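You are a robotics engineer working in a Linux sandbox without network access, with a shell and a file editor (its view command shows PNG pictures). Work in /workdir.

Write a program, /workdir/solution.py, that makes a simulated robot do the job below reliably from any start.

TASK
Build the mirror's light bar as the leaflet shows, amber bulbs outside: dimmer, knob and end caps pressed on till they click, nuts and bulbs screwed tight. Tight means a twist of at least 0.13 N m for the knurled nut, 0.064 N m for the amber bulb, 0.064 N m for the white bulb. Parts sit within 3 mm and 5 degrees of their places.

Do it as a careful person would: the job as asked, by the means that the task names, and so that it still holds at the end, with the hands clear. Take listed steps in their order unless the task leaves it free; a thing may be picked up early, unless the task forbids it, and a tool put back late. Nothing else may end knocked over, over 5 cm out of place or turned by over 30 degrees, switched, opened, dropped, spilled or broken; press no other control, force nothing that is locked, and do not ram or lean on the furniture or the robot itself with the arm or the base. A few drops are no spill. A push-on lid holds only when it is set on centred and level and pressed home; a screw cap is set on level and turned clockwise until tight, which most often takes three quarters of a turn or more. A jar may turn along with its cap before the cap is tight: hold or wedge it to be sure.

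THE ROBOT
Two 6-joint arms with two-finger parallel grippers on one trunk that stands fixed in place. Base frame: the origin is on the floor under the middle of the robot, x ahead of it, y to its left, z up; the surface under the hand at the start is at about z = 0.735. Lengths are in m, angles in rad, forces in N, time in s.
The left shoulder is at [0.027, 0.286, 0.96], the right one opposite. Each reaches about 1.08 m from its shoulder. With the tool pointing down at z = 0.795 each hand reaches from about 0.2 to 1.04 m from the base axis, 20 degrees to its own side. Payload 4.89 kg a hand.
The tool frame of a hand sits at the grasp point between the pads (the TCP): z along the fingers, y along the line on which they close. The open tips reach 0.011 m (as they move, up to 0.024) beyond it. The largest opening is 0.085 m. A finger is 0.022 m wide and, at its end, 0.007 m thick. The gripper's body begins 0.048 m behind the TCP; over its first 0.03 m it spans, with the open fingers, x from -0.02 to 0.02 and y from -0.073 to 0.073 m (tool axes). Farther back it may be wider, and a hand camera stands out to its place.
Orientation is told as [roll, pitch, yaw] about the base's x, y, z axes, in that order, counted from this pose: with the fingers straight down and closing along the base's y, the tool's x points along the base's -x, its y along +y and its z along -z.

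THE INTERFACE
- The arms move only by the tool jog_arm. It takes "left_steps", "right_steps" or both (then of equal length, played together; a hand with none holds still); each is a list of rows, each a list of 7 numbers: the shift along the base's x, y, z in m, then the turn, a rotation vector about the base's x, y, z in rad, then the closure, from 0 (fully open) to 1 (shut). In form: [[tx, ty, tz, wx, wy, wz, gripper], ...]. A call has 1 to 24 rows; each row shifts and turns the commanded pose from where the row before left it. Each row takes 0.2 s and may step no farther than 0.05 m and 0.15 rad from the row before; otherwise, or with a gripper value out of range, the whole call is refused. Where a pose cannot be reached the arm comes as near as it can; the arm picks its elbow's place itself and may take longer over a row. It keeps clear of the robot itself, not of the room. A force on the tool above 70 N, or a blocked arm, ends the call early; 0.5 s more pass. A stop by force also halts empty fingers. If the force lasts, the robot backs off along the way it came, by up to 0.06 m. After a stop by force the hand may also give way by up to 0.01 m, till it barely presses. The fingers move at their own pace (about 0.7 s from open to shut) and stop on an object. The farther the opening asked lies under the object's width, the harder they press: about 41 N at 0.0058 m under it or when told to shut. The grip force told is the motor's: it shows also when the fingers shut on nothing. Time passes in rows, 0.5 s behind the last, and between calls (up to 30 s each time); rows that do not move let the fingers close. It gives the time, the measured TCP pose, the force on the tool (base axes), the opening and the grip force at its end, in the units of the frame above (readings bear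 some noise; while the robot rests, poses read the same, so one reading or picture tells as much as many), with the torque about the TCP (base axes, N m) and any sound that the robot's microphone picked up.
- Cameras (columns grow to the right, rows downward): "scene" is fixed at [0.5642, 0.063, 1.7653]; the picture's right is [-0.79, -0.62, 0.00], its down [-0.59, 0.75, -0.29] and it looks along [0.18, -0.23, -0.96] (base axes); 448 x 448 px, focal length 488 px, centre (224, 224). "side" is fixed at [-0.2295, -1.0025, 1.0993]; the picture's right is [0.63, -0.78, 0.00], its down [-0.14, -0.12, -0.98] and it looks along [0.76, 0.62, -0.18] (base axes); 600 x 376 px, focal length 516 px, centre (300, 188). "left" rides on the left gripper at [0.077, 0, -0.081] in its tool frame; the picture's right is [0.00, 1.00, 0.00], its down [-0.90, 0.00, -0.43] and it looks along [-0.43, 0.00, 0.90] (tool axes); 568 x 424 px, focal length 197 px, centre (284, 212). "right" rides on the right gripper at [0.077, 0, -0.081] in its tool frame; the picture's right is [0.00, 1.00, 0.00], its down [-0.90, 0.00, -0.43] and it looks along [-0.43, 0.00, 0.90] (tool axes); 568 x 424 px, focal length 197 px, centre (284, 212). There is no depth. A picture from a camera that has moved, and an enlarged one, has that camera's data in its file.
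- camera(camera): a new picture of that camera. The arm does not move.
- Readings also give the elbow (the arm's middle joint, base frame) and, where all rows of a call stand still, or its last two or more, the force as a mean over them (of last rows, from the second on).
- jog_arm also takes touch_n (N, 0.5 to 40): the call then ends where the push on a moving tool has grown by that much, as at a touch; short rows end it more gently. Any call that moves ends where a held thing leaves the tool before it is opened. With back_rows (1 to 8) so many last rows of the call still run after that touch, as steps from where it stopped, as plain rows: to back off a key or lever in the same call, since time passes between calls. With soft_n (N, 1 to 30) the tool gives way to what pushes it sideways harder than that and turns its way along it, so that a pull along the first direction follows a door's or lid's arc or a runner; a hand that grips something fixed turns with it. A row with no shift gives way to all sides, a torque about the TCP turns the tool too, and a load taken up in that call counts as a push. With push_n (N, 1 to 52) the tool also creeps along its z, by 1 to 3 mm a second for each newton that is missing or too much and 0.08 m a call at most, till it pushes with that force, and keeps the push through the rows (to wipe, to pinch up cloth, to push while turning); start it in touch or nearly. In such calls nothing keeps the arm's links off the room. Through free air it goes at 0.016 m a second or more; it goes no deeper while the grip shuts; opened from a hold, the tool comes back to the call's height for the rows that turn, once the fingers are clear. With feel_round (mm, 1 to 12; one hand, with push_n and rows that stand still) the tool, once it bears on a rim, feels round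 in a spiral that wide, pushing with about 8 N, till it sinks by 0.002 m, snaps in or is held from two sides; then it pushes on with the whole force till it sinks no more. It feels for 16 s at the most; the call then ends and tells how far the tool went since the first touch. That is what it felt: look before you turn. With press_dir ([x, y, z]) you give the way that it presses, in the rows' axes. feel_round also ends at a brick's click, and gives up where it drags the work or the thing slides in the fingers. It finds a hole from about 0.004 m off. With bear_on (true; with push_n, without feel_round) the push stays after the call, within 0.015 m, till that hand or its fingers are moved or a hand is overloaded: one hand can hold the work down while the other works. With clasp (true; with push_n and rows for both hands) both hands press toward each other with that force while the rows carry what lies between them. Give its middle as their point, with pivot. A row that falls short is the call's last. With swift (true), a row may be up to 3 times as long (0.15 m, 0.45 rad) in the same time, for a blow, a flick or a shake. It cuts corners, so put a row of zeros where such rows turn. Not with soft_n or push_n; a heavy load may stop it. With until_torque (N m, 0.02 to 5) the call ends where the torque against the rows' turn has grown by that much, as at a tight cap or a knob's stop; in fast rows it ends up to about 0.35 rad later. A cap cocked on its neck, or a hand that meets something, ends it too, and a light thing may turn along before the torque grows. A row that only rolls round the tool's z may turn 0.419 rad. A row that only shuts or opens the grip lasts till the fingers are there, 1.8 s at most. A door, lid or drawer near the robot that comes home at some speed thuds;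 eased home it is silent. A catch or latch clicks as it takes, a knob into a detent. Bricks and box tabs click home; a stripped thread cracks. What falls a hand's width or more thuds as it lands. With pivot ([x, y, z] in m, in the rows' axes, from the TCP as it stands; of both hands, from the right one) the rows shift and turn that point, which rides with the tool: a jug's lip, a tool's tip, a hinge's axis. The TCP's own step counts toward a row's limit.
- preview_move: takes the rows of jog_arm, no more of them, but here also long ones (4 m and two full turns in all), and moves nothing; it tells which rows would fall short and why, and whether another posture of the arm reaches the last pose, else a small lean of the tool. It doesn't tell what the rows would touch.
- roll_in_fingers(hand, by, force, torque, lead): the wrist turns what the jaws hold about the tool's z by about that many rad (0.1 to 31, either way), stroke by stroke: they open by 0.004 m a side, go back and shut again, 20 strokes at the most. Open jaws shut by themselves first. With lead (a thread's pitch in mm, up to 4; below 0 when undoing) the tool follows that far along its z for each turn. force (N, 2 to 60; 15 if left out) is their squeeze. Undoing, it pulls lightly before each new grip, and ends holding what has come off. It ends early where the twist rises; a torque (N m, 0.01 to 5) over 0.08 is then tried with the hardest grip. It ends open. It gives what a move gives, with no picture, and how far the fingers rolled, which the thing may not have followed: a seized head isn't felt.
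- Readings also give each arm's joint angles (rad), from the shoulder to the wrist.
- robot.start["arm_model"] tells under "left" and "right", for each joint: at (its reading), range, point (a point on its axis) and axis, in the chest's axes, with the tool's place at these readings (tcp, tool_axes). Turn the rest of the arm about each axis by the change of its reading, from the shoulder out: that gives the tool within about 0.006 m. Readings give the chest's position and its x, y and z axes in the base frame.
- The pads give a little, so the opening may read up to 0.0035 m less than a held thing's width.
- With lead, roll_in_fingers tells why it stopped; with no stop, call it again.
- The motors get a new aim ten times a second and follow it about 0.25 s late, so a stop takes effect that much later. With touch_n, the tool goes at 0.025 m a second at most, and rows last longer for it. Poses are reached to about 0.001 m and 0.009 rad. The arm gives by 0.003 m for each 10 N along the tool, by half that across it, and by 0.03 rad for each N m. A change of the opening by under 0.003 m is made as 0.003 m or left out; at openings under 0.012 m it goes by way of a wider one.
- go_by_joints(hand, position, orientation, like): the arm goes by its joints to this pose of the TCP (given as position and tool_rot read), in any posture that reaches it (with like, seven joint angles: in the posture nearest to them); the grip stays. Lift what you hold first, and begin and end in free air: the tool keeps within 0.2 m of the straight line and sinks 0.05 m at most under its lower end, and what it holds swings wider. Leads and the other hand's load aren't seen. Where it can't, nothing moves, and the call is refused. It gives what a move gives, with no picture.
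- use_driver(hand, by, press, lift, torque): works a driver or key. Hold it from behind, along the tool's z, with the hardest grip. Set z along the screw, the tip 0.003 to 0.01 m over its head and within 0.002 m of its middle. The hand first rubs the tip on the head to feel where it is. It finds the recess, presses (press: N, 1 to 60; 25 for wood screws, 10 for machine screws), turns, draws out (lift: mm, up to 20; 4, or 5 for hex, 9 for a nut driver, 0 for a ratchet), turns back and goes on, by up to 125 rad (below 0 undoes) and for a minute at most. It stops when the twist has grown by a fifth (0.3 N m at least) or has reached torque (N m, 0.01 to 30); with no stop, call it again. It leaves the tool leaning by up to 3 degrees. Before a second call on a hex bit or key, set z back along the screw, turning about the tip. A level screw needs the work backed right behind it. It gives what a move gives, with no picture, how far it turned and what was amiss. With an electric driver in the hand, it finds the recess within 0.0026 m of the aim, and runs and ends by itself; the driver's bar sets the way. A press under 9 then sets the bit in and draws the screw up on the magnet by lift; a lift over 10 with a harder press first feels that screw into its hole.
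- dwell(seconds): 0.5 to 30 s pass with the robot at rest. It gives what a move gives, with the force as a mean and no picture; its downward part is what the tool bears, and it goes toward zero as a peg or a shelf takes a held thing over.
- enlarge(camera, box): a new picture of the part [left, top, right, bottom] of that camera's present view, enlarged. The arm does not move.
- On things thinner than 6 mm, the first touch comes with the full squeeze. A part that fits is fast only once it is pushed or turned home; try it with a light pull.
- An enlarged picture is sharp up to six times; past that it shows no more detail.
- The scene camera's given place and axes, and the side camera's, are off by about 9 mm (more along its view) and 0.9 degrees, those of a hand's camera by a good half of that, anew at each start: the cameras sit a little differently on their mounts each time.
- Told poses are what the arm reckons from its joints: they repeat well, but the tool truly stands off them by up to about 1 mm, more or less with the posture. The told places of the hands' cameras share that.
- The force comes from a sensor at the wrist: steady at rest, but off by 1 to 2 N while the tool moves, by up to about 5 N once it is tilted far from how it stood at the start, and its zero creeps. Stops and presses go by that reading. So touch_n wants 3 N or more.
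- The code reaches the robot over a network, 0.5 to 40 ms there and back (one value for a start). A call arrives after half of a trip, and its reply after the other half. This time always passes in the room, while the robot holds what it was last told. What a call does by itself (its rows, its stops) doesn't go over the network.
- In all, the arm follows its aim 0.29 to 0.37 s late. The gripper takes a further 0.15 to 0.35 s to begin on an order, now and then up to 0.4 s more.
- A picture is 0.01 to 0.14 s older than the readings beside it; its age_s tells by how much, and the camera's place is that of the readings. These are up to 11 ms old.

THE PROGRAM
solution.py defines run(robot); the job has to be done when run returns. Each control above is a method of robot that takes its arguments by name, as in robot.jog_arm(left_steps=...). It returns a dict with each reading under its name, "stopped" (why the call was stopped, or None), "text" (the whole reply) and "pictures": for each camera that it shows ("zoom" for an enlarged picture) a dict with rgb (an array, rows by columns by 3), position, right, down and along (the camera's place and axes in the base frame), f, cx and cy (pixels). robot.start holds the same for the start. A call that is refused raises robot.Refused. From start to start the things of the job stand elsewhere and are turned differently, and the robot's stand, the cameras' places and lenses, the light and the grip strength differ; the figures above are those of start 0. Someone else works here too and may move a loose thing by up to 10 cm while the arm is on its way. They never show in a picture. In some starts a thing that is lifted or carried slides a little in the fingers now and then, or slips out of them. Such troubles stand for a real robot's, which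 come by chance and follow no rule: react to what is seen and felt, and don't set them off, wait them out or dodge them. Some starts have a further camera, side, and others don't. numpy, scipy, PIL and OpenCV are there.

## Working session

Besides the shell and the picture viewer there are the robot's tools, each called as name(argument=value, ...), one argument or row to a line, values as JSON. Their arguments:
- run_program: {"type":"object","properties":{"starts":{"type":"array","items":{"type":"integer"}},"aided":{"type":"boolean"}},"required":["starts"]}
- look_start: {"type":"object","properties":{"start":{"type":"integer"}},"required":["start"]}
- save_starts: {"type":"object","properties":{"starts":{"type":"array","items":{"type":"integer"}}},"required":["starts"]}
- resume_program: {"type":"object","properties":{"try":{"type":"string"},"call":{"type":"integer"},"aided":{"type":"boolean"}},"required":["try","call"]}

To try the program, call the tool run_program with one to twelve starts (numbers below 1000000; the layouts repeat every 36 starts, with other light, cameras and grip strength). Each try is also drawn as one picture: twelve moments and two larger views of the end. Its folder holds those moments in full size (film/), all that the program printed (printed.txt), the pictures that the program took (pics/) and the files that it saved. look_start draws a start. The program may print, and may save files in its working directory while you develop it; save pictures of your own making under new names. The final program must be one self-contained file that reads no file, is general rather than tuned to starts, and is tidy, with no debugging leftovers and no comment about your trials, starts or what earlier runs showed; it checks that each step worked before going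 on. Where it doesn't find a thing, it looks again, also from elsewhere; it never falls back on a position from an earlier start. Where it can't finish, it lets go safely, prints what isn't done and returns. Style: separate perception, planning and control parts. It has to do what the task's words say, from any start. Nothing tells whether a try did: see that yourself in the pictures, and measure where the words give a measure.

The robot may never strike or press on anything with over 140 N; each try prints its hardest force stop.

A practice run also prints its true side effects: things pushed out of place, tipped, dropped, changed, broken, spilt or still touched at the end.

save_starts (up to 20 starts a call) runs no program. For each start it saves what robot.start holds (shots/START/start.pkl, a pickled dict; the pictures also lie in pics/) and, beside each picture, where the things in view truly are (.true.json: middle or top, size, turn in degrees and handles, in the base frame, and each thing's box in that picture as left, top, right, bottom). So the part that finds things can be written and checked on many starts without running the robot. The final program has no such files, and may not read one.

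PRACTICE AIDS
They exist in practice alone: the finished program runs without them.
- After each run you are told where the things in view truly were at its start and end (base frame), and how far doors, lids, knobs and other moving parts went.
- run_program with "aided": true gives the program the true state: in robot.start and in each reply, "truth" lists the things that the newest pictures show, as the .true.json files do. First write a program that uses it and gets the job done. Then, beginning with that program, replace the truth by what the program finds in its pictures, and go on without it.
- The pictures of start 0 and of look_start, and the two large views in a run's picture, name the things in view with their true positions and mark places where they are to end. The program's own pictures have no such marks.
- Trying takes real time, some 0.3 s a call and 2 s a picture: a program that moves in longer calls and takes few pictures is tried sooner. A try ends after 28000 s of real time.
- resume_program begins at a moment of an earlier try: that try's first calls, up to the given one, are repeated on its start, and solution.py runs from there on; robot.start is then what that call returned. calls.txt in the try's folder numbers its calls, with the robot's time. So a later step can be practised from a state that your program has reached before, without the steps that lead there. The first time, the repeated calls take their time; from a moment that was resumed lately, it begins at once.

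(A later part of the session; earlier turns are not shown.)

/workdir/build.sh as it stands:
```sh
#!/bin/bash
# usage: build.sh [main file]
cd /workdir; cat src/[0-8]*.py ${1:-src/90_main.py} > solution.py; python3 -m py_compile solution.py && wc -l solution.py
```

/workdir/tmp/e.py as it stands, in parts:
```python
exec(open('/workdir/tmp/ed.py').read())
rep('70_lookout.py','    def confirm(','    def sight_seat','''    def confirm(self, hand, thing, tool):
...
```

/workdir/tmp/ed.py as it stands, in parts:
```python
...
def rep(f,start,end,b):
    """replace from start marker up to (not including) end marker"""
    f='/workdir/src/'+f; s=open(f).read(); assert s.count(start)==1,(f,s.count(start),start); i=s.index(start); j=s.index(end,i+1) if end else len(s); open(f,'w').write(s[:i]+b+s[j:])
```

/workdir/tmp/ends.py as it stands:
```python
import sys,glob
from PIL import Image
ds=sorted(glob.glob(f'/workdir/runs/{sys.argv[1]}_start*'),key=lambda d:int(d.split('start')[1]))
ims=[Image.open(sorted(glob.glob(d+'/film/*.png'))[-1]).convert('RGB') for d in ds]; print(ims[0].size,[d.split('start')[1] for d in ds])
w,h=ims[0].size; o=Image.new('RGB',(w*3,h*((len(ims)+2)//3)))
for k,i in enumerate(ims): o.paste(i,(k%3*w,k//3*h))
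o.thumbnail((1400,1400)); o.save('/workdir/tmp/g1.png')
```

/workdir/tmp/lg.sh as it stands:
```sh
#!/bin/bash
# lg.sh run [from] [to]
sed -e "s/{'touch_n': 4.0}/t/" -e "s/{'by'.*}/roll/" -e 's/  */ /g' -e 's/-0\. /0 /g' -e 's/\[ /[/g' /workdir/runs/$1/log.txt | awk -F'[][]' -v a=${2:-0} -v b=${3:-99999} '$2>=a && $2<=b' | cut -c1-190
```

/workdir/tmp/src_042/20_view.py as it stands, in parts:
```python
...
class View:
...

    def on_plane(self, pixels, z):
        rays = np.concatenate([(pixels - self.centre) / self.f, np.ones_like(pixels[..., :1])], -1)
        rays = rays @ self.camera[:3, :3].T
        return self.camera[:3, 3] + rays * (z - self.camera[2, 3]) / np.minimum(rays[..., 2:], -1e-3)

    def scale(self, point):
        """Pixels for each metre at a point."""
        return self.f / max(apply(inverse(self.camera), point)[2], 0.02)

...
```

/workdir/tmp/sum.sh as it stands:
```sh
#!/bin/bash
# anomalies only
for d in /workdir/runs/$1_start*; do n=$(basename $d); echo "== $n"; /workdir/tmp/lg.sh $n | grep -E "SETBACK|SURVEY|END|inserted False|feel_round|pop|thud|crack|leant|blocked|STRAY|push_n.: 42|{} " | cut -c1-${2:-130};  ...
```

run_program(
  starts=[93,94,95,96,97,98],
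)

```text
start 93: the program ran to its end; ended at 1795 s after 536 calls; force stops 0; side effects: none; picture: runs/046_start93/film.png
truly, at the start (base frame, m): lamp rail middle [0.836, -0.116, 0.77], turned -90.0 degrees; steel cover middle [0.928, -0.095, 0.748], turned -93.0 degrees; brass rosette middle [0.75, 0.026, 0.74], turned -133.0 degrees; lamp sleeve middle [0.933, -0.362, 0.746], turned 51.0 degrees; brass rosette middle [0.66, 0.026, 0.74], turned 39.0 degrees; lamp sleeve middle [0.643, -0.166, 0.746], turned 14.0 degrees; brass rosette middle [0.706, -0.061, 0.74], turned -8.0 degrees; lamp sleeve middle [1.026, -0.474, 0.746], turned -123.0 degrees; brass rosette middle [0.754, -0.222, 0.74], turned -80.0 degrees; lamp sleeve middle [0.921, -0.427, 0.746], turned -109.0 degrees; dimmer module middle [0.658, -0.346, 0.75], turned 2.0 degrees; knurled nut middle [0.698, -0.196, 0.743], turned 131.0 degrees; end cap middle [1.056, 0.132, 0.743], turned -58.0 degrees; knurled nut middle [0.732, -0.152, 0.743], turned -56.0 degrees; end cap middle [0.835, -0.427, 0.743], turned 165.0 degrees; dimmer knob middle [0.822, -0.357, 0.743], turned -85.0 degrees
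truly, at the end (base frame, m): lamp rail middle [0.84, -0.115, 0.77], turned -90.0 degrees; steel cover middle [0.841, -0.115, 0.763], turned -90.0 degrees; brass rosette middle [0.841, 0.027, 0.781], turned 179.0 degrees; lamp sleeve middle [0.84, -0.068, 0.797], turned 165.0 degrees; brass rosette middle [0.84, -0.068, 0.781], turned 53.0 degrees; lamp sleeve middle [0.84, 0.027, 0.797], turned -30.0 degrees; brass rosette middle [0.839, -0.163, 0.781], turned 137.0 degrees; lamp sleeve middle [0.839, -0.258, 0.797], turned -79.0 degrees; brass rosette middle [0.839, -0.258, 0.781], turned 151.0 degrees; lamp sleeve middle [0.84, -0.163, 0.797], turned 57.0 degrees; dimmer module middle [0.84, -0.115, 0.77], turned -90.0 degrees; knurled nut middle [0.839, -0.21, 0.784], turned 71.0 degrees; end cap middle [0.841, 0.082, 0.764], turned 90.0 degrees; knurled nut middle [0.84, -0.02, 0.784], turned 1.0 degrees; end cap middle [0.839, -0.313, 0.764], turned 90.0 degrees; dimmer knob middle [0.84, -0.115, 0.787], turned -76.0 degrees
The light bar is built.

start 94: the program ran to its end; ended at 1847 s after 561 calls; force stops 0; side effects: none; picture: runs/046_start94/film.png
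truly, at the start (base frame, m): lamp rail middle [0.778, -0.077, 0.77], turned -94.0 degrees; steel cover middle [0.882, -0.074, 0.748], turned -91.0 degrees; brass rosette middle [0.69, 0.169, 0.74], turned 8.0 degrees; lamp sleeve middle [0.59, -0.433, 0.746], turned -146.0 degrees; brass rosette middle [0.609, 0.082, 0.74], turned 99.0 degrees; lamp sleeve middle [0.585, -0.207, 0.746], turned 99.0 degrees; brass rosette middle [0.587, 0.006, 0.74], turned -18.0 degrees; lamp sleeve middle [0.786, -0.389, 0.746], turned -112.0 degrees; brass rosette middle [0.593, -0.111, 0.74], turned 11.0 degrees; lamp sleeve middle [0.657, -0.185, 0.746], turned 15.0 degrees; dimmer module middle [0.592, -0.307, 0.75], turned 164.0 degrees; knurled nut middle [0.636, -0.252, 0.743], turned 30.0 degrees; end cap middle [0.902, 0.171, 0.743], turned -85.0 degrees; knurled nut middle [0.697, -0.071, 0.743], turned 138.0 degrees; end cap middle [0.908, -0.368, 0.743], turned -8.0 degrees; dimmer knob middle [0.696, -0.354, 0.743], turned 117.0 degrees
truly, at the end (base frame, m): lamp rail middle [0.778, -0.079, 0.77], turned -95.0 degrees; steel cover middle [0.779, -0.079, 0.763], turned -95.0 degrees; brass rosette middle [0.791, 0.064, 0.781], turned 4.0 degrees; lamp sleeve middle [0.765, -0.221, 0.797], turned -167.0 degrees; brass rosette middle [0.782, -0.031, 0.781], turned -56.0 degrees; lamp sleeve middle [0.782, -0.031, 0.797], turned 34.0 degrees; brass rosette middle [0.773, -0.126, 0.781], turned -155.0 degrees; lamp sleeve middle [0.773, -0.126, 0.797], turned 55.0 degrees; brass rosette middle [0.766, -0.221, 0.781], turned 22.0 degrees; lamp sleeve middle [0.79, 0.063, 0.797], turned 81.0 degrees; dimmer module middle [0.778, -0.079, 0.77], turned 85.0 degrees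; knurled nut middle [0.77, -0.174, 0.784], turned 93.0 degrees; end cap middle [0.796, 0.118, 0.764], turned 85.0 degrees; knurled nut middle [0.787, 0.016, 0.784], turned 72.0 degrees; end cap middle [0.761, -0.276, 0.764], turned -94.0 degrees; dimmer knob middle [0.778, -0.079, 0.787], turned -159.0 degrees
The light bar is built.

start 95: the program ran to its end; ended at 1920 s after 608 calls; force stops 0; side effects: none; picture: runs/046_start95/film.png
truly, at the start (base frame, m): lamp rail middle [0.74, -0.115, 0.77], turned -93.0 degrees; steel cover middle [0.83, -0.125, 0.748], turned 89.0 degrees; brass rosette middle [0.597, 0.115, 0.74], turned -70.0 degrees; lamp sleeve middle [0.607, -0.45, 0.746], turned 95.0 degrees; brass rosette middle [0.643, 0.037, 0.74], turned -86.0 degrees; lamp sleeve middle [0.714, -0.422, 0.746], turned 83.0 degrees; brass rosette middle [0.586, -0.048, 0.74], turned -64.0 degrees; lamp sleeve middle [0.903, -0.248, 0.746], turned -119.0 degrees; brass rosette middle [0.571, -0.141, 0.74], turned 156.0 degrees; lamp sleeve middle [0.646, -0.142, 0.746], turned -31.0 degrees; dimmer module middle [0.63, -0.387, 0.75], turned -108.0 degrees; knurled nut middle [0.643, -0.258, 0.743], turned -141.0 degrees; end cap middle [0.938, -0.158, 0.743], turned 27.0 degrees; knurled nut middle [0.574, -0.28, 0.743], turned 59.0 degrees; end cap middle [0.798, -0.412, 0.743], turned -150.0 degrees; dimmer knob middle [0.889, -0.379, 0.743], turned 160.0 degrees
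truly, at the end (base frame, m): lamp rail middle [0.741, -0.115, 0.77], turned -93.0 degrees; steel cover middle [0.741, -0.115, 0.763], turned 86.0 degrees; brass rosette middle [0.749, 0.027, 0.781], turned -13.0 degrees; lamp sleeve middle [0.738, -0.162, 0.797], turned -179.0 degrees; brass rosette middle [0.743, -0.067, 0.781], turned -44.0 degrees; lamp sleeve middle [0.732, -0.257, 0.797], turned 123.0 degrees; brass rosette middle [0.738, -0.162, 0.781], turned 41.0 degrees; lamp sleeve middle [0.743, -0.067, 0.797], turned -139.0 degrees; brass rosette middle [0.733, -0.257, 0.781], turned 93.0 degrees; lamp sleeve middle [0.749, 0.027, 0.797], turned 36.0 degrees; dimmer module middle [0.741, -0.115, 0.77], turned 87.0 degrees; knurled nut middle [0.747, -0.02, 0.784], turned 128.0 degrees; end cap middle [0.729, -0.312, 0.764], turned -93.0 degrees; knurled nut middle [0.735, -0.21, 0.784], turned -23.0 degrees; end cap middle [0.753, 0.082, 0.764], turned -94.0 degrees; dimmer knob middle [0.741, -0.115, 0.787], turned 173.0 degrees
Setback: the sleeve is not where it was.
The light bar is built.

start 96: the program ran to its end; ended at 1951 s after 595 calls; force stops 0; side effects: none; picture: runs/046_start96/film.png
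truly, at the start (base frame, m): lamp rail middle [0.729, -0.126, 0.77], turned -83.0 degrees; steel cover middle [0.878, -0.165, 0.748], turned 97.0 degrees; brass rosette middle [0.601, 0.053, 0.74], turned -31.0 degrees; lamp sleeve middle [0.558, -0.426, 0.746], turned -95.0 degrees; brass rosette middle [0.533, -0.055, 0.74], turned -30.0 degrees; lamp sleeve middle [0.708, -0.418, 0.746], turned 10.0 degrees; brass rosette middle [0.612, -0.035, 0.74], turned 2.0 degrees; lamp sleeve middle [0.883, -0.397, 0.746], turned -56.0 degrees; brass rosette middle [0.62, -0.127, 0.74], turned 48.0 degrees; lamp sleeve middle [0.736, -0.493, 0.746], turned -175.0 degrees; dimmer module middle [0.551, -0.542, 0.75], turned 88.0 degrees; knurled nut middle [0.628, -0.408, 0.743], turned -21.0 degrees; end cap middle [0.894, 0.062, 0.743], turned 84.0 degrees; knurled nut middle [0.588, -0.211, 0.743], turned 73.0 degrees; end cap middle [0.545, -0.268, 0.743], turned -174.0 degrees; dimmer knob middle [0.676, -0.475, 0.743], turned 113.0 degrees
truly, at the end (base frame, m): lamp rail middle [0.729, -0.128, 0.77], turned -83.0 degrees; steel cover middle [0.729, -0.128, 0.763], turned 97.0 degrees; brass rosette middle [0.71, 0.013, 0.781], turned 73.0 degrees; lamp sleeve middle [0.734, -0.175, 0.797], turned 89.0 degrees; brass rosette middle [0.734, -0.175, 0.781], turned 175.0 degrees; lamp sleeve middle [0.722, -0.081, 0.797], turned 47.0 degrees; brass rosette middle [0.723, -0.08, 0.781], turned -144.0 degrees; lamp sleeve middle [0.71, 0.013, 0.797], turned -107.0 degrees; brass rosette middle [0.747, -0.269, 0.781], turned -110.0 degrees; lamp sleeve middle [0.747, -0.269, 0.797], turned -76.0 degrees; dimmer module middle [0.729, -0.128, 0.77], turned 97.0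 degrees; knurled nut middle [0.741, -0.222, 0.784], turned -28.0 degrees; end cap middle [0.703, 0.068, 0.764], turned 97.0 degrees; knurled nut middle [0.716, -0.034, 0.784], turned -148.0 degrees; end cap middle [0.754, -0.324, 0.764], turned 97.0 degrees; dimmer knob middle [0.729, -0.128, 0.787], turned 126.0 degrees
Setback: the knob is not where it was.
The light bar is built.

start 97: the program ran to its end; ended at 1878 s after 553 calls; force stops 0; side effects: none; picture: runs/046_start97/film.png
truly, at the start (base frame, m): lamp rail middle [0.725, -0.031, 0.77], turned -89.0 degrees; steel cover middle [0.814, -0.051, 0.748], turned -91.0 degrees; brass rosette middle [0.634, 0.071, 0.74], turned -33.0 degrees; lamp sleeve middle [0.687, -0.29, 0.746], turned 65.0 degrees; brass rosette middle [0.531, 0.079, 0.74], turned 62.0 degrees; lamp sleeve middle [0.859, -0.346, 0.746], turned -22.0 degrees; brass rosette middle [0.551, -0.046, 0.74], turned 110.0 degrees; lamp sleeve middle [1.003, -0.294, 0.746], turned 153.0 degrees; brass rosette middle [0.766, -0.335, 0.74], turned -36.0 degrees; lamp sleeve middle [0.633, -0.217, 0.746], turned -103.0 degrees; dimmer module middle [0.576, -0.149, 0.75], turned -61.0 degrees; knurled nut middle [0.637, -0.112, 0.743], turned 109.0 degrees; end cap middle [0.943, 0.234, 0.743], turned 149.0 degrees; knurled nut middle [0.629, -0.05, 0.743], turned 146.0 degrees; end cap middle [0.881, -0.232, 0.743], turned -18.0 degrees; dimmer knob middle [0.945, -0.293, 0.743], turned 1.0 degrees
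truly, at the end (base frame, m): lamp rail middle [0.727, -0.031, 0.77], turned -89.0 degrees; steel cover middle [0.727, -0.031, 0.763], turned -89.0 degrees; brass rosette middle [0.725, 0.017, 0.781], turned -48.0 degrees; lamp sleeve middle [0.726, 0.017, 0.797], turned 77.0 degrees; brass rosette middle [0.724, 0.112, 0.781], turned 151.0 degrees; lamp sleeve middle [0.729, -0.173, 0.797], turned 56.0 degrees; brass rosette middle [0.727, -0.078, 0.781], turned -124.0 degrees; lamp sleeve middle [0.728, -0.078, 0.797], turned 109.0 degrees; brass rosette middle [0.73, -0.173, 0.781], turned -9.0 degrees; lamp sleeve middle [0.724, 0.112, 0.797], turned -106.0 degrees; dimmer module middle [0.727, -0.031, 0.77], turned 91.0 degrees; knurled nut middle [0.729, -0.126, 0.784], turned 105.0 degrees; end cap middle [0.723, 0.167, 0.764], turned 91.0 degrees; knurled nut middle [0.725, 0.064, 0.784], turned 6.0 degrees; end cap middle [0.73, -0.228, 0.764], turned -89.0 degrees; dimmer knob middle [0.727, -0.031, 0.787], turned 28.0 degrees
The light bar is built.

start 98: the program ran to its end; ended at 1973 s after 609 calls; force stops 0; side effects: none; picture: runs/046_start98/film.png
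truly, at the start (base frame, m): lamp rail middle [0.72, -0.233, 0.77], turned -93.0 degrees; steel cover middle [0.833, -0.191, 0.748], turned -90.0 degrees; brass rosette middle [0.899, 0.102, 0.74], turned -175.0 degrees; lamp sleeve middle [0.541, -0.5, 0.746], turned -163.0 degrees; brass rosette middle [0.624, -0.104, 0.74], turned -107.0 degrees; lamp sleeve middle [0.618, -0.524, 0.746], turned 54.0 degrees; brass rosette middle [0.526, -0.004, 0.74], turned 124.0 degrees; lamp sleeve middle [0.639, -0.227, 0.746], turned -156.0 degrees; brass rosette middle [0.564, -0.217, 0.74], turned -43.0 degrees; lamp sleeve middle [0.842, -0.548, 0.746], turned -147.0 degrees; dimmer module middle [0.627, -0.325, 0.75], turned 122.0 degrees; knurled nut middle [0.63, -0.442, 0.743], turned 32.0 degrees; end cap middle [0.858, 0.034, 0.749], turned -91.0 degrees; knurled nut middle [0.526, -0.387, 0.743], turned -51.0 degrees; end cap middle [0.819, -0.425, 0.749], turned -122.0 degrees; dimmer knob middle [0.888, -0.458, 0.743], turned -164.0 degrees
truly, at the end (base frame, m): lamp rail middle [0.722, -0.233, 0.77], turned -94.0 degrees; steel cover middle [0.723, -0.233, 0.763], turned -94.0 degrees; brass rosette middle [0.731, -0.091, 0.781], turned 146.0 degrees; lamp sleeve middle [0.725, -0.185, 0.797], turned -137.0 degrees; brass rosette middle [0.719, -0.28, 0.781], turned -148.0 degrees; lamp sleeve middle [0.719, -0.281, 0.797], turned 128.0 degrees; brass rosette middle [0.725, -0.185, 0.781], turned 133.0 degrees; lamp sleeve middle [0.731, -0.09, 0.797], turned 141.0 degrees; brass rosette middle [0.713, -0.375, 0.781], turned -32.0 degrees; lamp sleeve middle [0.713, -0.374, 0.797], turned 60.0 degrees; dimmer module middle [0.723, -0.233, 0.77],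 turned 86.0 degrees; knurled nut middle [0.716, -0.328, 0.784], turned 46.0 degrees; end cap middle [0.735, -0.036, 0.764], turned -94.0 degrees; knurled nut middle [0.728, -0.138, 0.784], turned -26.0 degrees; end cap middle [0.71, -0.43, 0.764], turned 87.0 degrees; dimmer knob middle [0.723, -0.233, 0.787], turned -141.0 degrees
Setback: the rosette is not where it was.
Setback: the amber bulb is not between the fingers.
The light bar is built.
```

```bash
cd /workdir; tmp/sum.sh 046 110 | grep -v "^\[\(39\|40\|41\)\] SURVEY.* 19 19"; python3 tmp/ends.py 046; echo; grep -h -B1 -A2 " pop" runs/0[34]*/log.txt | grep -v eased | sed 's/  */ /g' | cut -c1-90 | head -50; n=$(grep -m1 "not between" runs/046_start98/log.txt | sed 's/\[\([0-9]*\)\].*/\1/'); tmp/lg.sh 046_start98 $((n-10)) $n
```

```text
== 046_start93
[536] END 1258s
== 046_start94
[561] END 1297s
== 046_start95
[364] SETBACK the sleeve is not where it was
[406] SURVEY 903s [0.7394, -0.1145] 86.8 7 7 rac:0.74 sle:0.95 sle:0.94 sle:0.88 whi:0.80 amb:0.79 whi:0.70 am
[608] END 1348s
== 046_start96
[240] SETBACK the knob is not where it was
[282] SURVEY 784s [0.7283, -0.125] 97.5 13 13 rac:0.71 sle:0.97 kno:0.92 sle:0.92 sle:0.87 whi:0.85 whi:0.83 a
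[595] END 1353s
== 046_start97
[553] END 1320s
== 046_start98
[233] SETBACK the rosette is not where it was
[276] SURVEY 766s [0.7206, -0.2313] 86.5 12 12 rac:0.67 sle:0.94 sle:0.93 ros:0.90 sle:0.86 sle:0.85 whi:0.78 
[532] r {} z 212.9 F [-1. -0.3 1.4] op 0.0355 thud the held thing left the tool stopped in row 6 (right hand)=
[532] SETBACK the amber bulb is not between the fingers
[574] SURVEY 1264s [0.7218, -0.2337] 86.4 1 1 rac:0.53 amb:0.74
[609] END 1358s
(640, 400) ['93', '94', '95', '96', '97', '98']

[220] r {'push_n': 11} z 39.7 F [-2.5 -0.4 9.4] op 0.0581 snap 
[222] r {} z 39.7 F [ 0.1 -0.6 0.3] op 0.0581 pop 
[222] inserted True [ 0.1 0.5 0.4 0. 0.1 -0. ]
--
[228] l {'push_n': 12} z 39.7 F [-3.8 1.8 12.1] op 0.0581 snap 
[229] l {} z 39.6 F [-1.2 1. 5.1] op 0.0581 pop 
[231] l {'push_n': 26} z 39.5 F [-7. 3.5 25.6] op 0.0581 snap 
[234] l {} z 39.6 F [0.1 0.7 1.4] op 0.0581 pop 
[235] l {} z 39.6 F [-0.2 0.4 1. ] op 0.0648 snap 
--
[185] l {'push_n': 12} z 39.8 F [-3.6 0. 10.2] op 0.058 snap 
[186] l {} z 39.7 F [-1.1 0.1 5. ] op 0.058 pop 
[188] l {'push_n': 26} z 39.5 F [-7.2 1.9 25.1] op 0.058 snap 
--
[246] l {'push_n': 12} z 40.3 F [-3. 1.7 12.6] op 0.0581 snap 
[247] l {} z 40.3 F [1. 0.6 6.6] op 0.0581 pop 
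[249] l {'push_n': 26} z 39.9 F [-6.6 3. 24.4] op 0.0581 snap 
--
[334] r {'push_n': 12} z 40.3 F [-3.9 -0.6 11.3] op 0.0581 snap 
[335] r {} z 40.2 F [-2.1 -0.3 5. ] op 0.0581 pop 
[337] r {'push_n': 26} z 40.1 F [-7.7 -1.2 24.8] op 0.0581 snap 
[523] rail True [0. 0.2 0.5] 0.1 sup 0.86 n 146 [0.27 0.14]
[523] seated? [-0.3 -0.2 0.3 0. 0 0. ] 1.00
[523] MOVE 1219s amber bulb right at [0.725, 0.029] tilt 41,33 cost 2.1 -> the amber bulb at -142 mm
[527] part amber bulb [0.7 -0.5 0.1 0 0 0.4] merit 0.56 sup 0.99
[529] r t z 35.5 F [0. -1.3 2.2] op 0.0577 
[529] feel err [-0.2 0.1 0.1 0.1 0.1 -0.1]
[529] grip err [-0.2 0.1 0.1 0.1 0.1 -0.1]
[530] opening -1.9 force 17.4
[532] r {} z 212.9 F [-1. -0.3 1.4] op 0.0355 thud the held thing left the tool stopped in row 6 (right hand)=the held thing left the tool; the commanded pose is now the measured one
[532] SETBACK the amber bulb is not between the fingers
```

View /workdir/tmp/g1.png

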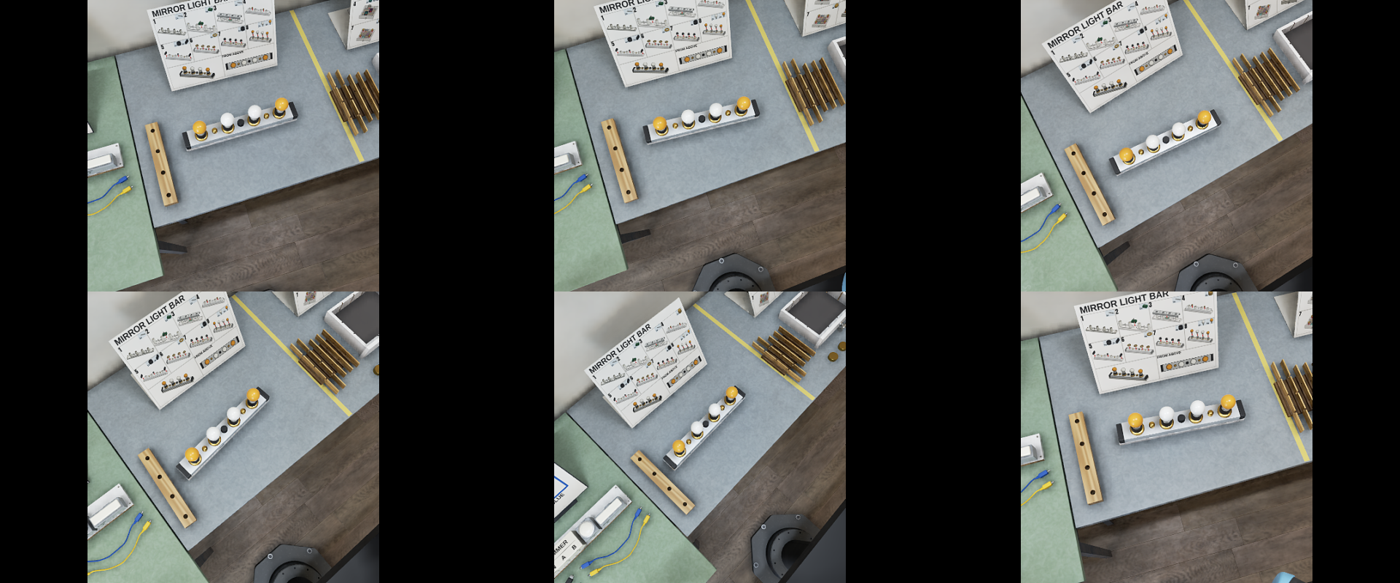

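```bash
cd /workdir && ./build.sh && awk 'length>120' solution.py | wc -l; grep -n -i -E "open\(|pickle|debug|trial|todo|truth|print\(|import (os|sys|time)|earlier run|start [0-9]" solution.py; python3 -m pyflakes solution.py 2>&1 | head; python3 - <<'E'
import ast,re,collections
s=open('/workdir/solution.py').read(); t=ast.parse(s)
names=set()
for n in ast.walk(t):
    if isinstance(n,(ast.FunctionDef,ast.ClassDef)): names.add(n.name)
for n in t.body:
    if isinstance(n,ast.Assign):
        for x in ast.walk(n.targets[0]):
            if isinstance(x,ast.Name): names.add(x.id)
    if isinstance(n,(ast.Import,ast.ImportFrom)):
        for a in n.names: names.add(a.asname or a.name)
for n in ast.walk(t):
    if isinstance(n,ast.Attribute) and isinstance(n.ctx,ast.Store): names.add(n.attr)
w=collections.Counter(re.findall(r'\w+',s))
print('used once:',[n for n in names if w[n]<2])
# unused args/locals
for f in ast.walk(t):
    if isinstance(f,ast.FunctionDef):
        loads={x.id for x in ast.walk(f) if isinstance(x,ast.Name) and isinstance(x.ctx,ast.Load)}
        st={x.id for x in ast.walk(f) if isinstance(x,ast.Name) and isinstance(x.ctx,ast.Store)}|{a.arg for a in f.args.args}
        u=[x for x in st-loads if x not in('_','self')]
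        if u: print(f.name,u)
E
grep -n "#" solution.py | grep -v "====" | cut -c1-150 | sed -n 1,60p; md5sum solution.py; cp solution.py tmp/final_047.py
```

```text
2405 solution.py
0
596:    def footprint(self, points):
1217:            cells = BENCH.footprint(solid.points)
2204:            self.scene.firm &= ~BENCH.footprint(apply(goal, move.thing.shape.points))
2351:        print(f"Setback: {setback}.")
2405:    print("Not done: " + ", ".join(map(str, job.open_seats)) + "." if job.open_seats else "The light bar is built.")
python3.13: No module named pyflakes
used once: ['__str__', 'on_plane']
99:# GEOMETRY: the parts of the kit and the gripper, as convex pieces
159:# Tones: how a piece stands out from what is behind it.
248:# The rail's frame: x along it, z up from its underside. The kit's sizes are in mm.
348:# PERCEPTION
630:# For the long parts: the places and the height of their holes, and the radii of a hole's core and of its rim.
694:    merit: float = 1.0  # how well the pictures agree with it
695:    evidence: float = 0.0  # how strongly they speak against its being the other way up
748:# Points within each kind of part, with the tint that pictures show there and its weight; below 0: they don't show it.
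769:# How each kind may rest on the bench: the roll, the number of headings to try over a full turn, and how likely it is.
860:        second_hidden = abs(facing) < 0.5 if thing.kind == "rosette" else thing.upright  # its hole, or a bulb's neck
868:            alike = (tint, "glare") if tint == "brass" and weight > 0 else (tint,)  # brass may mirror a lamp
883:# How far a part may be from a guess (shifts, then turns) when it rests on the bench, and when something props it up.
910:# Black parts that only their holes tell top from bottom: the holes' places, and the half spans of the faces, in mm.
1037:    if "bulb" in kind:  # it swivels on its globe, and in the hand's shade its white may look dark
1173:    heights = np.minimum(heights, 1.15 * widths)  # what stands firmly is hardly taller than it is wide
1186:        self.caution = 1.0  # the map has the clutter as high as it could be; this share of that is reckoned with
1200:            sunk = shifted(part.pose, -0.004 * UP) if part.kind == "sleeve" else part.pose  # the socket shows inside it
1224:# PLANNING
1412:    entry: float  # where it first meets the rail's pins, studs or sockets
1413:    caught: float  # below this they hold it in line
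1414:    most_tilt: float  # of the tool that brings it, in degrees
1416:    thread: float = 0.0  # where its thread takes
1419:    squeeze: float = 0.0  # of the fingers while they run it down its thread
1464:# The leaflet's steps, in their order.
1495:    askew: np.ndarray = field(default_factory=pose)  # how the closing fingers turn the part, in its own frame
1529:    if thing.kind == "rosette" and thing.upright:  # its rim is so low that the tips go right down to the bench
1550:                cost += 1.5 * ramp(x @ thing.pose[:3, 2], -0.25, 0.0)  # the globe would hide the base from the camera
1654:        if thing.kind == "cap":  # the fingers are wider than a cap, and must not stand out toward the cover
1751:            if "bulb" in thing.kind:  # the fingers turn all but a globe in line
1830:# CONTROL
1834:SQUEEZE = 0.008  # how far under a part's width the fingers are asked to go
1835:GIVE = 0.0003  # how far the arm yields for each newton
1845:        self.clicked = False  # whether the part that is being fitted has clicked home
1992:# Where the hands look over the bench from: x, y and the tool's tilt.
2141:                continue  # the rail may have turned along with the screw
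2144:            if seen.merit > 0.55 and np.linalg.norm(off) < 0.003:  # from above, a globe's height shows only roughly
2189:        play = 0.01 * unit((move.goal - move.thing.pose)[:3, 3])  # of the fingers in the holes
2201:            hand.rise(0.003)  # a tilted force sensor may tell a touch where there is none
2231:        aside = 0.002 * outward(self.scene.rail, seat) * (seat.kind == "cap")  # clear of the cover's end
2338:# THE JOB
a78b1c05d99d1c000855d89294d1cf2b  solution.py
```

```bash
cd /workdir && python3 - <<'E'
exec(open('/workdir/tmp/ed.py').read())
rep('20_view.py',"    def on_plane(","    def scale(","")
E
./build.sh && grep -c on_plane solution.py; md5sum solution.py; cp solution.py tmp/final_047.py
```

```text
2400 solution.py
0
c1dc2db091f1715028b4abdbe285fe92  solution.py
```

run_program(
  starts=[99,100,101,102,104,105],
)

```text
start 99: the program ran to its end; ended at 2198 s after 666 calls; force stops 0; side effects: none; picture: runs/047_start99/film.png
truly, at the start (base frame, m): lamp rail middle [0.735, -0.11, 0.77], turned -93.0 degrees; steel cover middle [0.828, -0.107, 0.748], turned -88.0 degrees; brass rosette middle [0.631, 0.012, 0.74], turned -128.0 degrees; lamp sleeve middle [0.515, -0.167, 0.746], turned 114.0 degrees; brass rosette middle [0.509, -0.29, 0.74], turned -105.0 degrees; lamp sleeve middle [0.648, -0.381, 0.746], turned 132.0 degrees; brass rosette middle [0.556, 0.073, 0.74], turned -85.0 degrees; lamp sleeve middle [0.547, -0.493, 0.746], turned -167.0 degrees; brass rosette middle [0.615, -0.241, 0.74], turned 112.0 degrees; lamp sleeve middle [1.034, -0.409, 0.746], turned 24.0 degrees; dimmer module middle [0.571, -0.369, 0.75], turned -42.0 degrees; knurled nut middle [0.651, -0.301,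 0.743], turned 147.0 degrees; end cap middle [0.903, 0.005, 0.743], turned -170.0 degrees; knurled nut middle [0.703, -0.395, 0.743], turned 36.0 degrees; end cap middle [0.826, -0.378, 0.743], turned 170.0 degrees; dimmer knob middle [0.9, -0.406, 0.743], turned -159.0 degrees
truly, at the end (base frame, m): lamp rail middle [0.736, -0.108, 0.77], turned -93.0 degrees; steel cover middle [0.736, -0.108, 0.763], turned -93.0 degrees; brass rosette middle [0.738, -0.061, 0.781], turned 172.0 degrees; lamp sleeve middle [0.743, 0.034, 0.797], turned 49.0 degrees; brass rosette middle [0.729, -0.25, 0.781], turned -110.0 degrees; lamp sleeve middle [0.738, -0.061, 0.797], turned 99.0 degrees; brass rosette middle [0.743, 0.034, 0.781], turned 169.0 degrees; lamp sleeve middle [0.729, -0.251, 0.797], turned 169.0 degrees; brass rosette middle [0.734, -0.156, 0.781], turned -127.0 degrees; lamp sleeve middle [0.734, -0.156, 0.797], turned 37.0 degrees; dimmer module middle [0.737, -0.108, 0.77], turned 87.0 degrees; knurled nut middle [0.741, -0.013, 0.784], turned -132.0 degrees; end cap middle [0.746, 0.089, 0.764], turned 87.0 degrees; knurled nut middle [0.731, -0.203, 0.784], turned -154.0 degrees; end cap middle [0.726, -0.305, 0.764], turned -93.0 degrees; dimmer knob middle [0.737, -0.108, 0.787], turned -63.0 degrees
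Setback: the dimmer is not between the fingers.
Setback: a thread does not come tight.
The light bar is built.

start 100: the program ran to its end; ended at 1785 s after 527 calls; force stops 0; side effects: none; picture: runs/047_start100/film.png
truly, at the start (base frame, m): lamp rail middle [0.74, -0.205, 0.77], turned 89.0 degrees; steel cover middle [0.859, -0.178, 0.748], turned -96.0 degrees; brass rosette middle [0.564, 0.049, 0.74], turned -165.0 degrees; lamp sleeve middle [0.626, -0.308, 0.746], turned -87.0 degrees; brass rosette middle [0.55, -0.147, 0.74], turned -172.0 degrees; lamp sleeve middle [0.786, -0.46, 0.746], turned 124.0 degrees; brass rosette middle [0.544, -0.246, 0.74], turned -119.0 degrees; lamp sleeve middle [0.632, -0.403, 0.746], turned -104.0 degrees; brass rosette middle [0.622, -0.133, 0.74], turned -113.0 degrees; lamp sleeve middle [0.866, -0.484, 0.746], turned -36.0 degrees; dimmer module middle [0.595, -0.504, 0.75], turned -1.0 degrees; knurled nut middle [0.581, -0.315, 0.743], turned -105.0 degrees; end cap middle [0.731, 0.035, 0.749], turned -72.0 degrees; knurled nut middle [0.51, -0.397, 0.743], turned -119.0 degrees; end cap middle [0.706, -0.497, 0.743], turned -82.0 degrees; dimmer knob middle [0.568, -0.406, 0.743], turned -1.0 degrees
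truly, at the end (base frame, m): lamp rail middle [0.741, -0.204, 0.77], turned 89.0 degrees; steel cover middle [0.742, -0.203, 0.763], turned -91.0 degrees; brass rosette middle [0.744, -0.061, 0.781], turned 67.0 degrees; lamp sleeve middle [0.743, -0.062, 0.797], turned -69.0 degrees; brass rosette middle [0.74, -0.252, 0.781], turned -156.0 degrees; lamp sleeve middle [0.741, -0.251, 0.797], turned 124.0 degrees; brass rosette middle [0.739, -0.346, 0.781], turned -134.0 degrees; lamp sleeve middle [0.742, -0.156, 0.797], turned -134.0 degrees; brass rosette middle [0.742, -0.157, 0.781], turned 38.0 degrees; lamp sleeve middle [0.739, -0.346, 0.797], turned 39.0 degrees; dimmer module middle [0.742, -0.204, 0.77], turned 89.0 degrees; knurled nut middle [0.743, -0.109, 0.784], turned -93.0 degrees; end cap middle [0.744, -0.006, 0.764], turned -91.0 degrees; knurled nut middle [0.74, -0.299, 0.784], turned -91.0 degrees; end cap middle [0.739, -0.401, 0.764], turned 89.0 degrees; dimmer knob middle [0.742, -0.204, 0.787], turned 88.0 degrees
The light bar is built.

start 101: the program ran to its end; ended at 1998 s after 601 calls; force stops 0; side effects: none; picture: runs/047_start101/film.png
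truly, at the start (base frame, m): lamp rail middle [0.808, -0.12, 0.77], turned -90.0 degrees; steel cover middle [0.913, -0.113, 0.748], turned -88.0 degrees; brass rosette middle [0.673, 0.111, 0.74], turned 139.0 degrees; lamp sleeve middle [0.734, -0.44, 0.746], turned 27.0 degrees; brass rosette middle [0.643, 0.013, 0.74], turned -70.0 degrees; lamp sleeve middle [0.736, -0.313, 0.746], turned -95.0 degrees; brass rosette middle [0.729, -0.14, 0.74], turned 8.0 degrees; lamp sleeve middle [0.849, -0.412, 0.746], turned 127.0 degrees; brass rosette middle [0.732, 0.008, 0.74], turned 110.0 degrees; lamp sleeve middle [0.967, -0.42, 0.746], turned -62.0 degrees; dimmer module middle [0.658, -0.316, 0.75], turned -87.0 degrees; knurled nut middle [0.682, -0.221, 0.743], turned -70.0 degrees; end cap middle [0.913, 0.262, 0.743], turned -164.0 degrees; knurled nut middle [0.911, -0.354, 0.743], turned 145.0 degrees; end cap middle [0.973, -0.349, 0.743], turned -96.0 degrees; dimmer knob middle [0.985, -0.248, 0.743], turned -139.0 degrees
truly, at the end (base frame, m): lamp rail middle [0.807, -0.12, 0.77], turned -90.0 degrees; steel cover middle [0.807, -0.12, 0.763], turned -90.0 degrees; brass rosette middle [0.808, 0.022, 0.781], turned 3.0 degrees; lamp sleeve middle [0.806, -0.262, 0.797], turned 55.0 degrees; brass rosette middle [0.807, -0.073, 0.781], turned -56.0 degrees; lamp sleeve middle [0.807, 0.022, 0.797], turned -137.0 degrees; brass rosette middle [0.806, -0.263, 0.781], turned 86.0 degrees; lamp sleeve middle [0.807, -0.073, 0.797], turned -71.0 degrees; brass rosette middle [0.807, -0.167, 0.781], turned 93.0 degrees; lamp sleeve middle [0.807, -0.168, 0.797], turned -30.0 degrees; dimmer module middle [0.807, -0.12, 0.77], turned -90.0 degrees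; knurled nut middle [0.807, -0.025, 0.784], turned 16.0 degrees; end cap middle [0.806, -0.318, 0.764], turned 90.0 degrees; knurled nut middle [0.807, -0.215, 0.784], turned 74.0 degrees; end cap middle [0.808, 0.077, 0.764], turned 90.0 degrees; dimmer knob middle [0.808, -0.121, 0.787], turned -57.0 degrees
Setback: the nut is not where it was.
The light bar is built.

start 102: the program ran to its end; ended at 1787 s after 540 calls; force stops 0; side effects: none; picture: runs/047_start102/film.png
truly, at the start (base frame, m): lamp rail middle [0.708, -0.105, 0.77], turned -90.0 degrees; steel cover middle [0.823, -0.124, 0.748], turned -96.0 degrees; brass rosette middle [0.636, 0.057, 0.74], turned -98.0 degrees; lamp sleeve middle [0.583, -0.337, 0.746], turned -153.0 degrees; brass rosette middle [0.559, 0.019, 0.74], turned 72.0 degrees; lamp sleeve middle [0.682, -0.349, 0.746], turned 105.0 degrees; brass rosette middle [0.538, 0.101, 0.74], turned -69.0 degrees; lamp sleeve middle [0.926, -0.438, 0.746], turned -81.0 degrees; brass rosette middle [0.626, -0.171, 0.74], turned -130.0 degrees; lamp sleeve middle [0.772, -0.43, 0.746], turned -38.0 degrees; dimmer module middle [0.624, -0.27, 0.75], turned 89.0 degrees; knurled nut middle [0.601, -0.085, 0.743], turned -5.0 degrees; end cap middle [0.914, 0.057, 0.743], turned -149.0 degrees; knurled nut middle [0.535, -0.272, 0.743], turned -2.0 degrees; end cap middle [0.552, -0.145, 0.743], turned -170.0 degrees; dimmer knob middle [0.883, -0.375, 0.743], turned -85.0 degrees
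truly, at the end (base frame, m): lamp rail middle [0.709, -0.106, 0.77], turned -91.0 degrees; steel cover middle [0.71, -0.105, 0.763], turned -91.0 degrees; brass rosette middle [0.71, -0.058, 0.781], turned -22.0 degrees; lamp sleeve middle [0.711, 0.037, 0.797], turned 145.0 degrees; brass rosette middle [0.708, -0.153, 0.781], turned 27.0 degrees; lamp sleeve middle [0.709, -0.057, 0.797], turned 59.0 degrees; brass rosette middle [0.711, 0.037, 0.781], turned -114.0 degrees; lamp sleeve middle [0.708, -0.247, 0.797], turned -126.0 degrees; brass rosette middle [0.707, -0.248, 0.781], turned 168.0 degrees; lamp sleeve middle [0.709, -0.153, 0.797], turned 103.0 degrees; dimmer module middle [0.71, -0.106, 0.77], turned 89.0 degrees; knurled nut middle [0.711, -0.011, 0.784], turned -109.0 degrees; end cap middle [0.712, 0.092, 0.764], turned 89.0 degrees; knurled nut middle [0.708, -0.201, 0.784], turned -92.0 degrees; end cap middle [0.707, -0.303, 0.764], turned -91.0 degrees; dimmer knob middle [0.71, -0.106, 0.787], turned -174.0 degrees
The light bar is built.

start 104: the program ran to its end; ended at 1772 s after 522 calls; force stops 0; side effects: none; picture: runs/047_start104/film.png
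truly, at the start (base frame, m): lamp rail middle [0.823, -0.032, 0.77], turned -86.0 degrees; steel cover middle [0.92, -0.06, 0.748], turned -90.0 degrees; brass rosette middle [0.646, 0.076, 0.74], turned -106.0 degrees; lamp sleeve middle [0.733, -0.393, 0.746], turned -126.0 degrees; brass rosette middle [0.651, 0.003, 0.74], turned -11.0 degrees; lamp sleeve middle [0.725, -0.251, 0.746], turned -134.0 degrees; brass rosette middle [0.74, 0.04, 0.74], turned -177.0 degrees; lamp sleeve middle [0.863, -0.354, 0.746], turned 7.0 degrees; brass rosette middle [0.625, -0.089, 0.74], turned 119.0 degrees; lamp sleeve middle [0.652, -0.392, 0.746], turned -147.0 degrees; dimmer module middle [0.724, -0.029, 0.75], turned -128.0 degrees; knurled nut middle [0.738, -0.173, 0.743], turned -44.0 degrees; end cap middle [0.922, 0.158, 0.749], turned -95.0 degrees; knurled nut middle [0.728, -0.11, 0.743], turned -96.0 degrees; end cap middle [0.998, -0.39, 0.743], turned -1.0 degrees; dimmer knob middle [0.774, -0.325, 0.743], turned 149.0 degrees
truly, at the end (base frame, m): lamp rail middle [0.823, -0.033, 0.77], turned -87.0 degrees; steel cover middle [0.823, -0.032, 0.763], turned -86.0 degrees; brass rosette middle [0.814, 0.109, 0.781], turned 35.0 degrees; lamp sleeve middle [0.831, -0.176, 0.797], turned -49.0 degrees; brass rosette middle [0.826, -0.08, 0.781], turned -84.0 degrees; lamp sleeve middle [0.814, 0.109, 0.797], turned -175.0 degrees; brass rosette middle [0.82, 0.015, 0.781], turned 125.0 degrees; lamp sleeve middle [0.82, 0.014, 0.797], turned 173.0 degrees; brass rosette middle [0.831, -0.175, 0.781], turned 15.0 degrees; lamp sleeve middle [0.826, -0.08, 0.797], turned -54.0 degrees; dimmer module middle [0.823, -0.033, 0.77], turned 94.0 degrees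; knurled nut middle [0.829, -0.128, 0.784], turned -50.0 degrees; end cap middle [0.811, 0.164, 0.764], turned -86.0 degrees; knurled nut middle [0.817, 0.061, 0.784], turned -95.0 degrees; end cap middle [0.835, -0.231, 0.764], turned -87.0 degrees; dimmer knob middle [0.823, -0.033, 0.787], turned 48.0 degrees
The light bar is built.

start 105: the program ran to its end; ended at 1761 s after 537 calls; force stops 0; side effects: none; picture: runs/047_start105/film.png
truly, at the start (base frame, m): lamp rail middle [0.765, -0.012, 0.77], turned 86.0 degrees; steel cover middle [0.891, -0.062, 0.748], turned -80.0 degrees; brass rosette middle [0.611, 0.158, 0.74], turned -154.0 degrees; lamp sleeve middle [0.742, -0.268, 0.746], turned 34.0 degrees; brass rosette middle [0.673, 0.038, 0.74], turned 84.0 degrees; lamp sleeve middle [0.647, -0.241, 0.746], turned -107.0 degrees; brass rosette middle [0.583, 0.085, 0.74], turned -100.0 degrees; lamp sleeve middle [0.68, -0.104, 0.746], turned 127.0 degrees; brass rosette middle [0.566, -0.216, 0.74], turned 88.0 degrees; lamp sleeve middle [0.601, -0.139, 0.746], turned 136.0 degrees; dimmer module middle [0.578, 0.01, 0.75], turned -77.0 degrees; knurled nut middle [0.566, -0.448, 0.743], turned 61.0 degrees; end cap middle [0.996, 0.134, 0.743], turned -39.0 degrees; knurled nut middle [0.598, -0.296, 0.743], turned -22.0 degrees; end cap middle [0.925, -0.354, 0.743], turned 147.0 degrees; dimmer knob middle [0.865, -0.359, 0.743], turned 36.0 degrees
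truly, at the end (base frame, m): lamp rail middle [0.761, -0.01, 0.77], turned 86.0 degrees; steel cover middle [0.76, -0.01, 0.763], turned -94.0 degrees; brass rosette middle [0.771, 0.132, 0.781], turned -11.0 degrees; lamp sleeve middle [0.75, -0.151, 0.797], turned -59.0 degrees; brass rosette middle [0.757, -0.057, 0.781], turned -146.0 degrees; lamp sleeve middle [0.757, -0.056, 0.797], turned -85.0 degrees; brass rosette middle [0.765, 0.038, 0.781], turned 1.0 degrees; lamp sleeve middle [0.771, 0.132, 0.797], turned 169.0 degrees; brass rosette middle [0.749, -0.151, 0.781], turned 55.0 degrees; lamp sleeve middle [0.763, 0.038, 0.797], turned 118.0 degrees; dimmer module middle [0.761, -0.01, 0.77], turned 86.0 degrees; knurled nut middle [0.753, -0.104, 0.784], turned 74.0 degrees; end cap middle [0.776, 0.187, 0.764], turned 86.0 degrees; knurled nut middle [0.768, 0.085, 0.784], turned -11.0 degrees; end cap middle [0.746, -0.207, 0.764], turned -94.0 degrees; dimmer knob middle [0.761, -0.01, 0.787], turned 149.0 degrees
The light bar is built.
```

```bash
cd /workdir; python3 tmp/ends.py 047; awk '{print $1,$2,$4}' runs/047_start99/calls.txt | awk '$3=="roll_in_fingers"{if(!n){a=$1;t=$2};n++;next} n{print "roll x"n" from call",a,"t",t,"to",$2;n=0}'; ls runs/047_start99 runs/047_start99/film; ls runs/047_start99/pics | wc -l;  ls runs/047_start99/pics | tail -5; grep -c enlarge runs/047_start99/calls.txt
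```

```text
(640, 400) ['99', '100', '101', '102', '104', '105']
roll x40 from call 155 t 389.1 to 641.5
roll x1 from call 245 t 783.5 to 785.2
roll x6 from call 262 t 878.3 to 998.9
roll x6 from call 540 t 1579.5 to 1627.7
roll x6 from call 574 t 1757.6 to 1806.2
roll x6 from call 609 t 1940.2 to 1988.8
roll x6 from call 656 t 2142.2 to 2189.6
runs/047_start99:
calls.txt
film
film.png
pics
printed.txt
solution.py

runs/047_start99/film:
00_0s.png
01_39s.png
02_107s.png
03_151s.png
04_242s.png
05_389s.png
06_702s.png
07_1054s.png
08_1371s.png
09_1663s.png
10_1953s.png
11_2198s.png
294
697_zoom.png
699_zoom.json
699_zoom.png
721_zoom.json
721_zoom.png
143
```

View /workdir/tmp/g1.png

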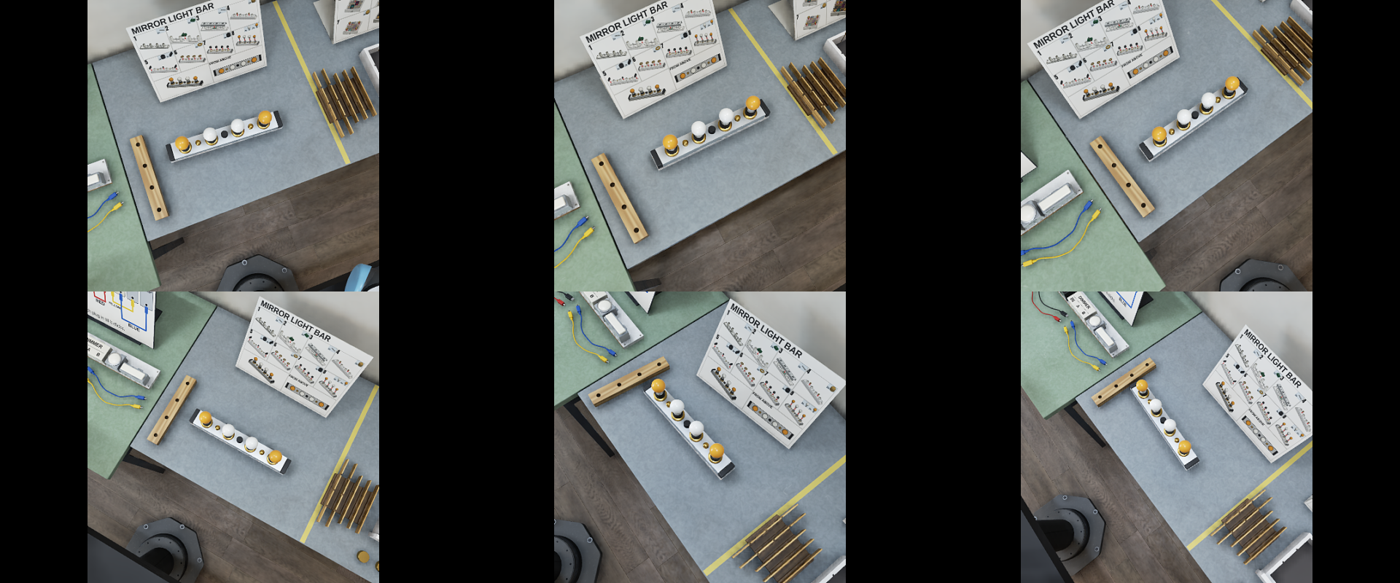

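```bash
cd /workdir && sed -n '146,200p' runs/047_start99/calls.txt | awk '{printf "%s:%s:%s ",$1,$2,substr($4,1,4)}'; echo; sed -n '238,268p' runs/047_start99/calls.txt | awk '{printf "%s:%s:%s ",$1,$2,substr($4,1,4)}'; echo
cat src/[0-8]*.py src/90_main.py > /dev/null; cat > solution.py <<'E'
def run(robot):
    def show(r): print({k:r.get(k) for k in r if k.startswith('right') and 'joint' not in k and 'elbow' not in k}, r.get('stopped'), r.get('heard'), r.get('fingers rolled'), r.get('strokes'))
    def showl(r): print({k:r.get(k) for k in r if k.startswith('left') and 'joint' not in k and 'elbow' not in k})
    r=robot.start; show(r); showl(r)
    hand='right' if r['right_position'][2]<r['left_position'][2] else 'left'
    import numpy as np
    free=2*np.pi*(5/0.8-0.42)
    for k in range(12):
        r=robot.roll_in_fingers(hand=hand,by=float(np.clip(free,0.5,25)),force=20,torque=0.18,lead=0.8)
        free-=r['fingers rolled']
        print(k,r['t'],r[hand+'_position'],r[hand+'_wrist_force'],r[hand+'_torque'],r[hand+'_opening'],r['stopped'],r.get('heard'),r['fingers rolled'],r.get('strokes'))
    print(r['text'][-700:])
    robot.enlarge(camera=hand,box=[95,36,473,318])
E
```

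```text
146:312.4:jog_ 147:314.1:jog_ 148:315.8:jog_ 149:319.6:jog_ 150:319.6:enla 151:322.0:jog_ 152:322.0:enla 153:323.1:jog_ 154:324.5:jog_ 155:389.1:roll 156:451.4:roll 157:473.5:roll 158:486.0:roll 159:491.9:roll 160:504.7:roll 161:510.6:roll 162:523.7:roll 163:529.7:roll 164:542.1:roll 165:548.1:roll 166:562.9:roll 167:580.8:roll 168:583.3:roll 169:585.5:roll 170:587.6:roll 171:589.8:roll 172:592.0:roll 173:594.2:roll 174:596.4:roll 175:598.6:roll 176:600.7:roll 177:602.9:roll 178:605.1:roll 179:607.3:roll 180:609.5:roll 181:611.7:roll 182:613.9:roll 183:616.0:roll 184:618.2:roll 185:620.4:roll 186:622.6:roll 187:624.8:roll 188:627.0:roll 189:629.1:roll 190:631.3:roll 191:633.5:roll 192:635.7:roll 193:637.9:roll 194:640.0:roll 195:641.5:jog_ 196:643.2:jog_ 197:645.5:jog_ 198:649.0:jog_ 199:649.0:enla 200:651.5:jog_ 
238:747.0:jog_ 239:747.0:enla 240:748.7:jog_ 241:751.4:jog_ 242:752.8:jog_ 243:755.1:jog_ 244:756.2:jog_ 245:783.5:roll 246:785.2:jog_ 247:787.0:jog_ 248:787.0:enla 249:789.5:jog_ 250:793.9:jog_ 251:793.9:enla 252:795.6:jog_ 253:798.5:jog_ 254:800.9:jog_ 255:802.6:jog_ 256:807.8:jog_ 257:807.8:enla 258:810.8:jog_ 259:810.8:enla 260:811.9:jog_ 261:813.3:jog_ 262:878.3:roll 263:940.8:roll 264:965.1:roll 265:971.0:roll 266:984.1:roll 267:997.2:roll 268:998.9:jog_ 
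```

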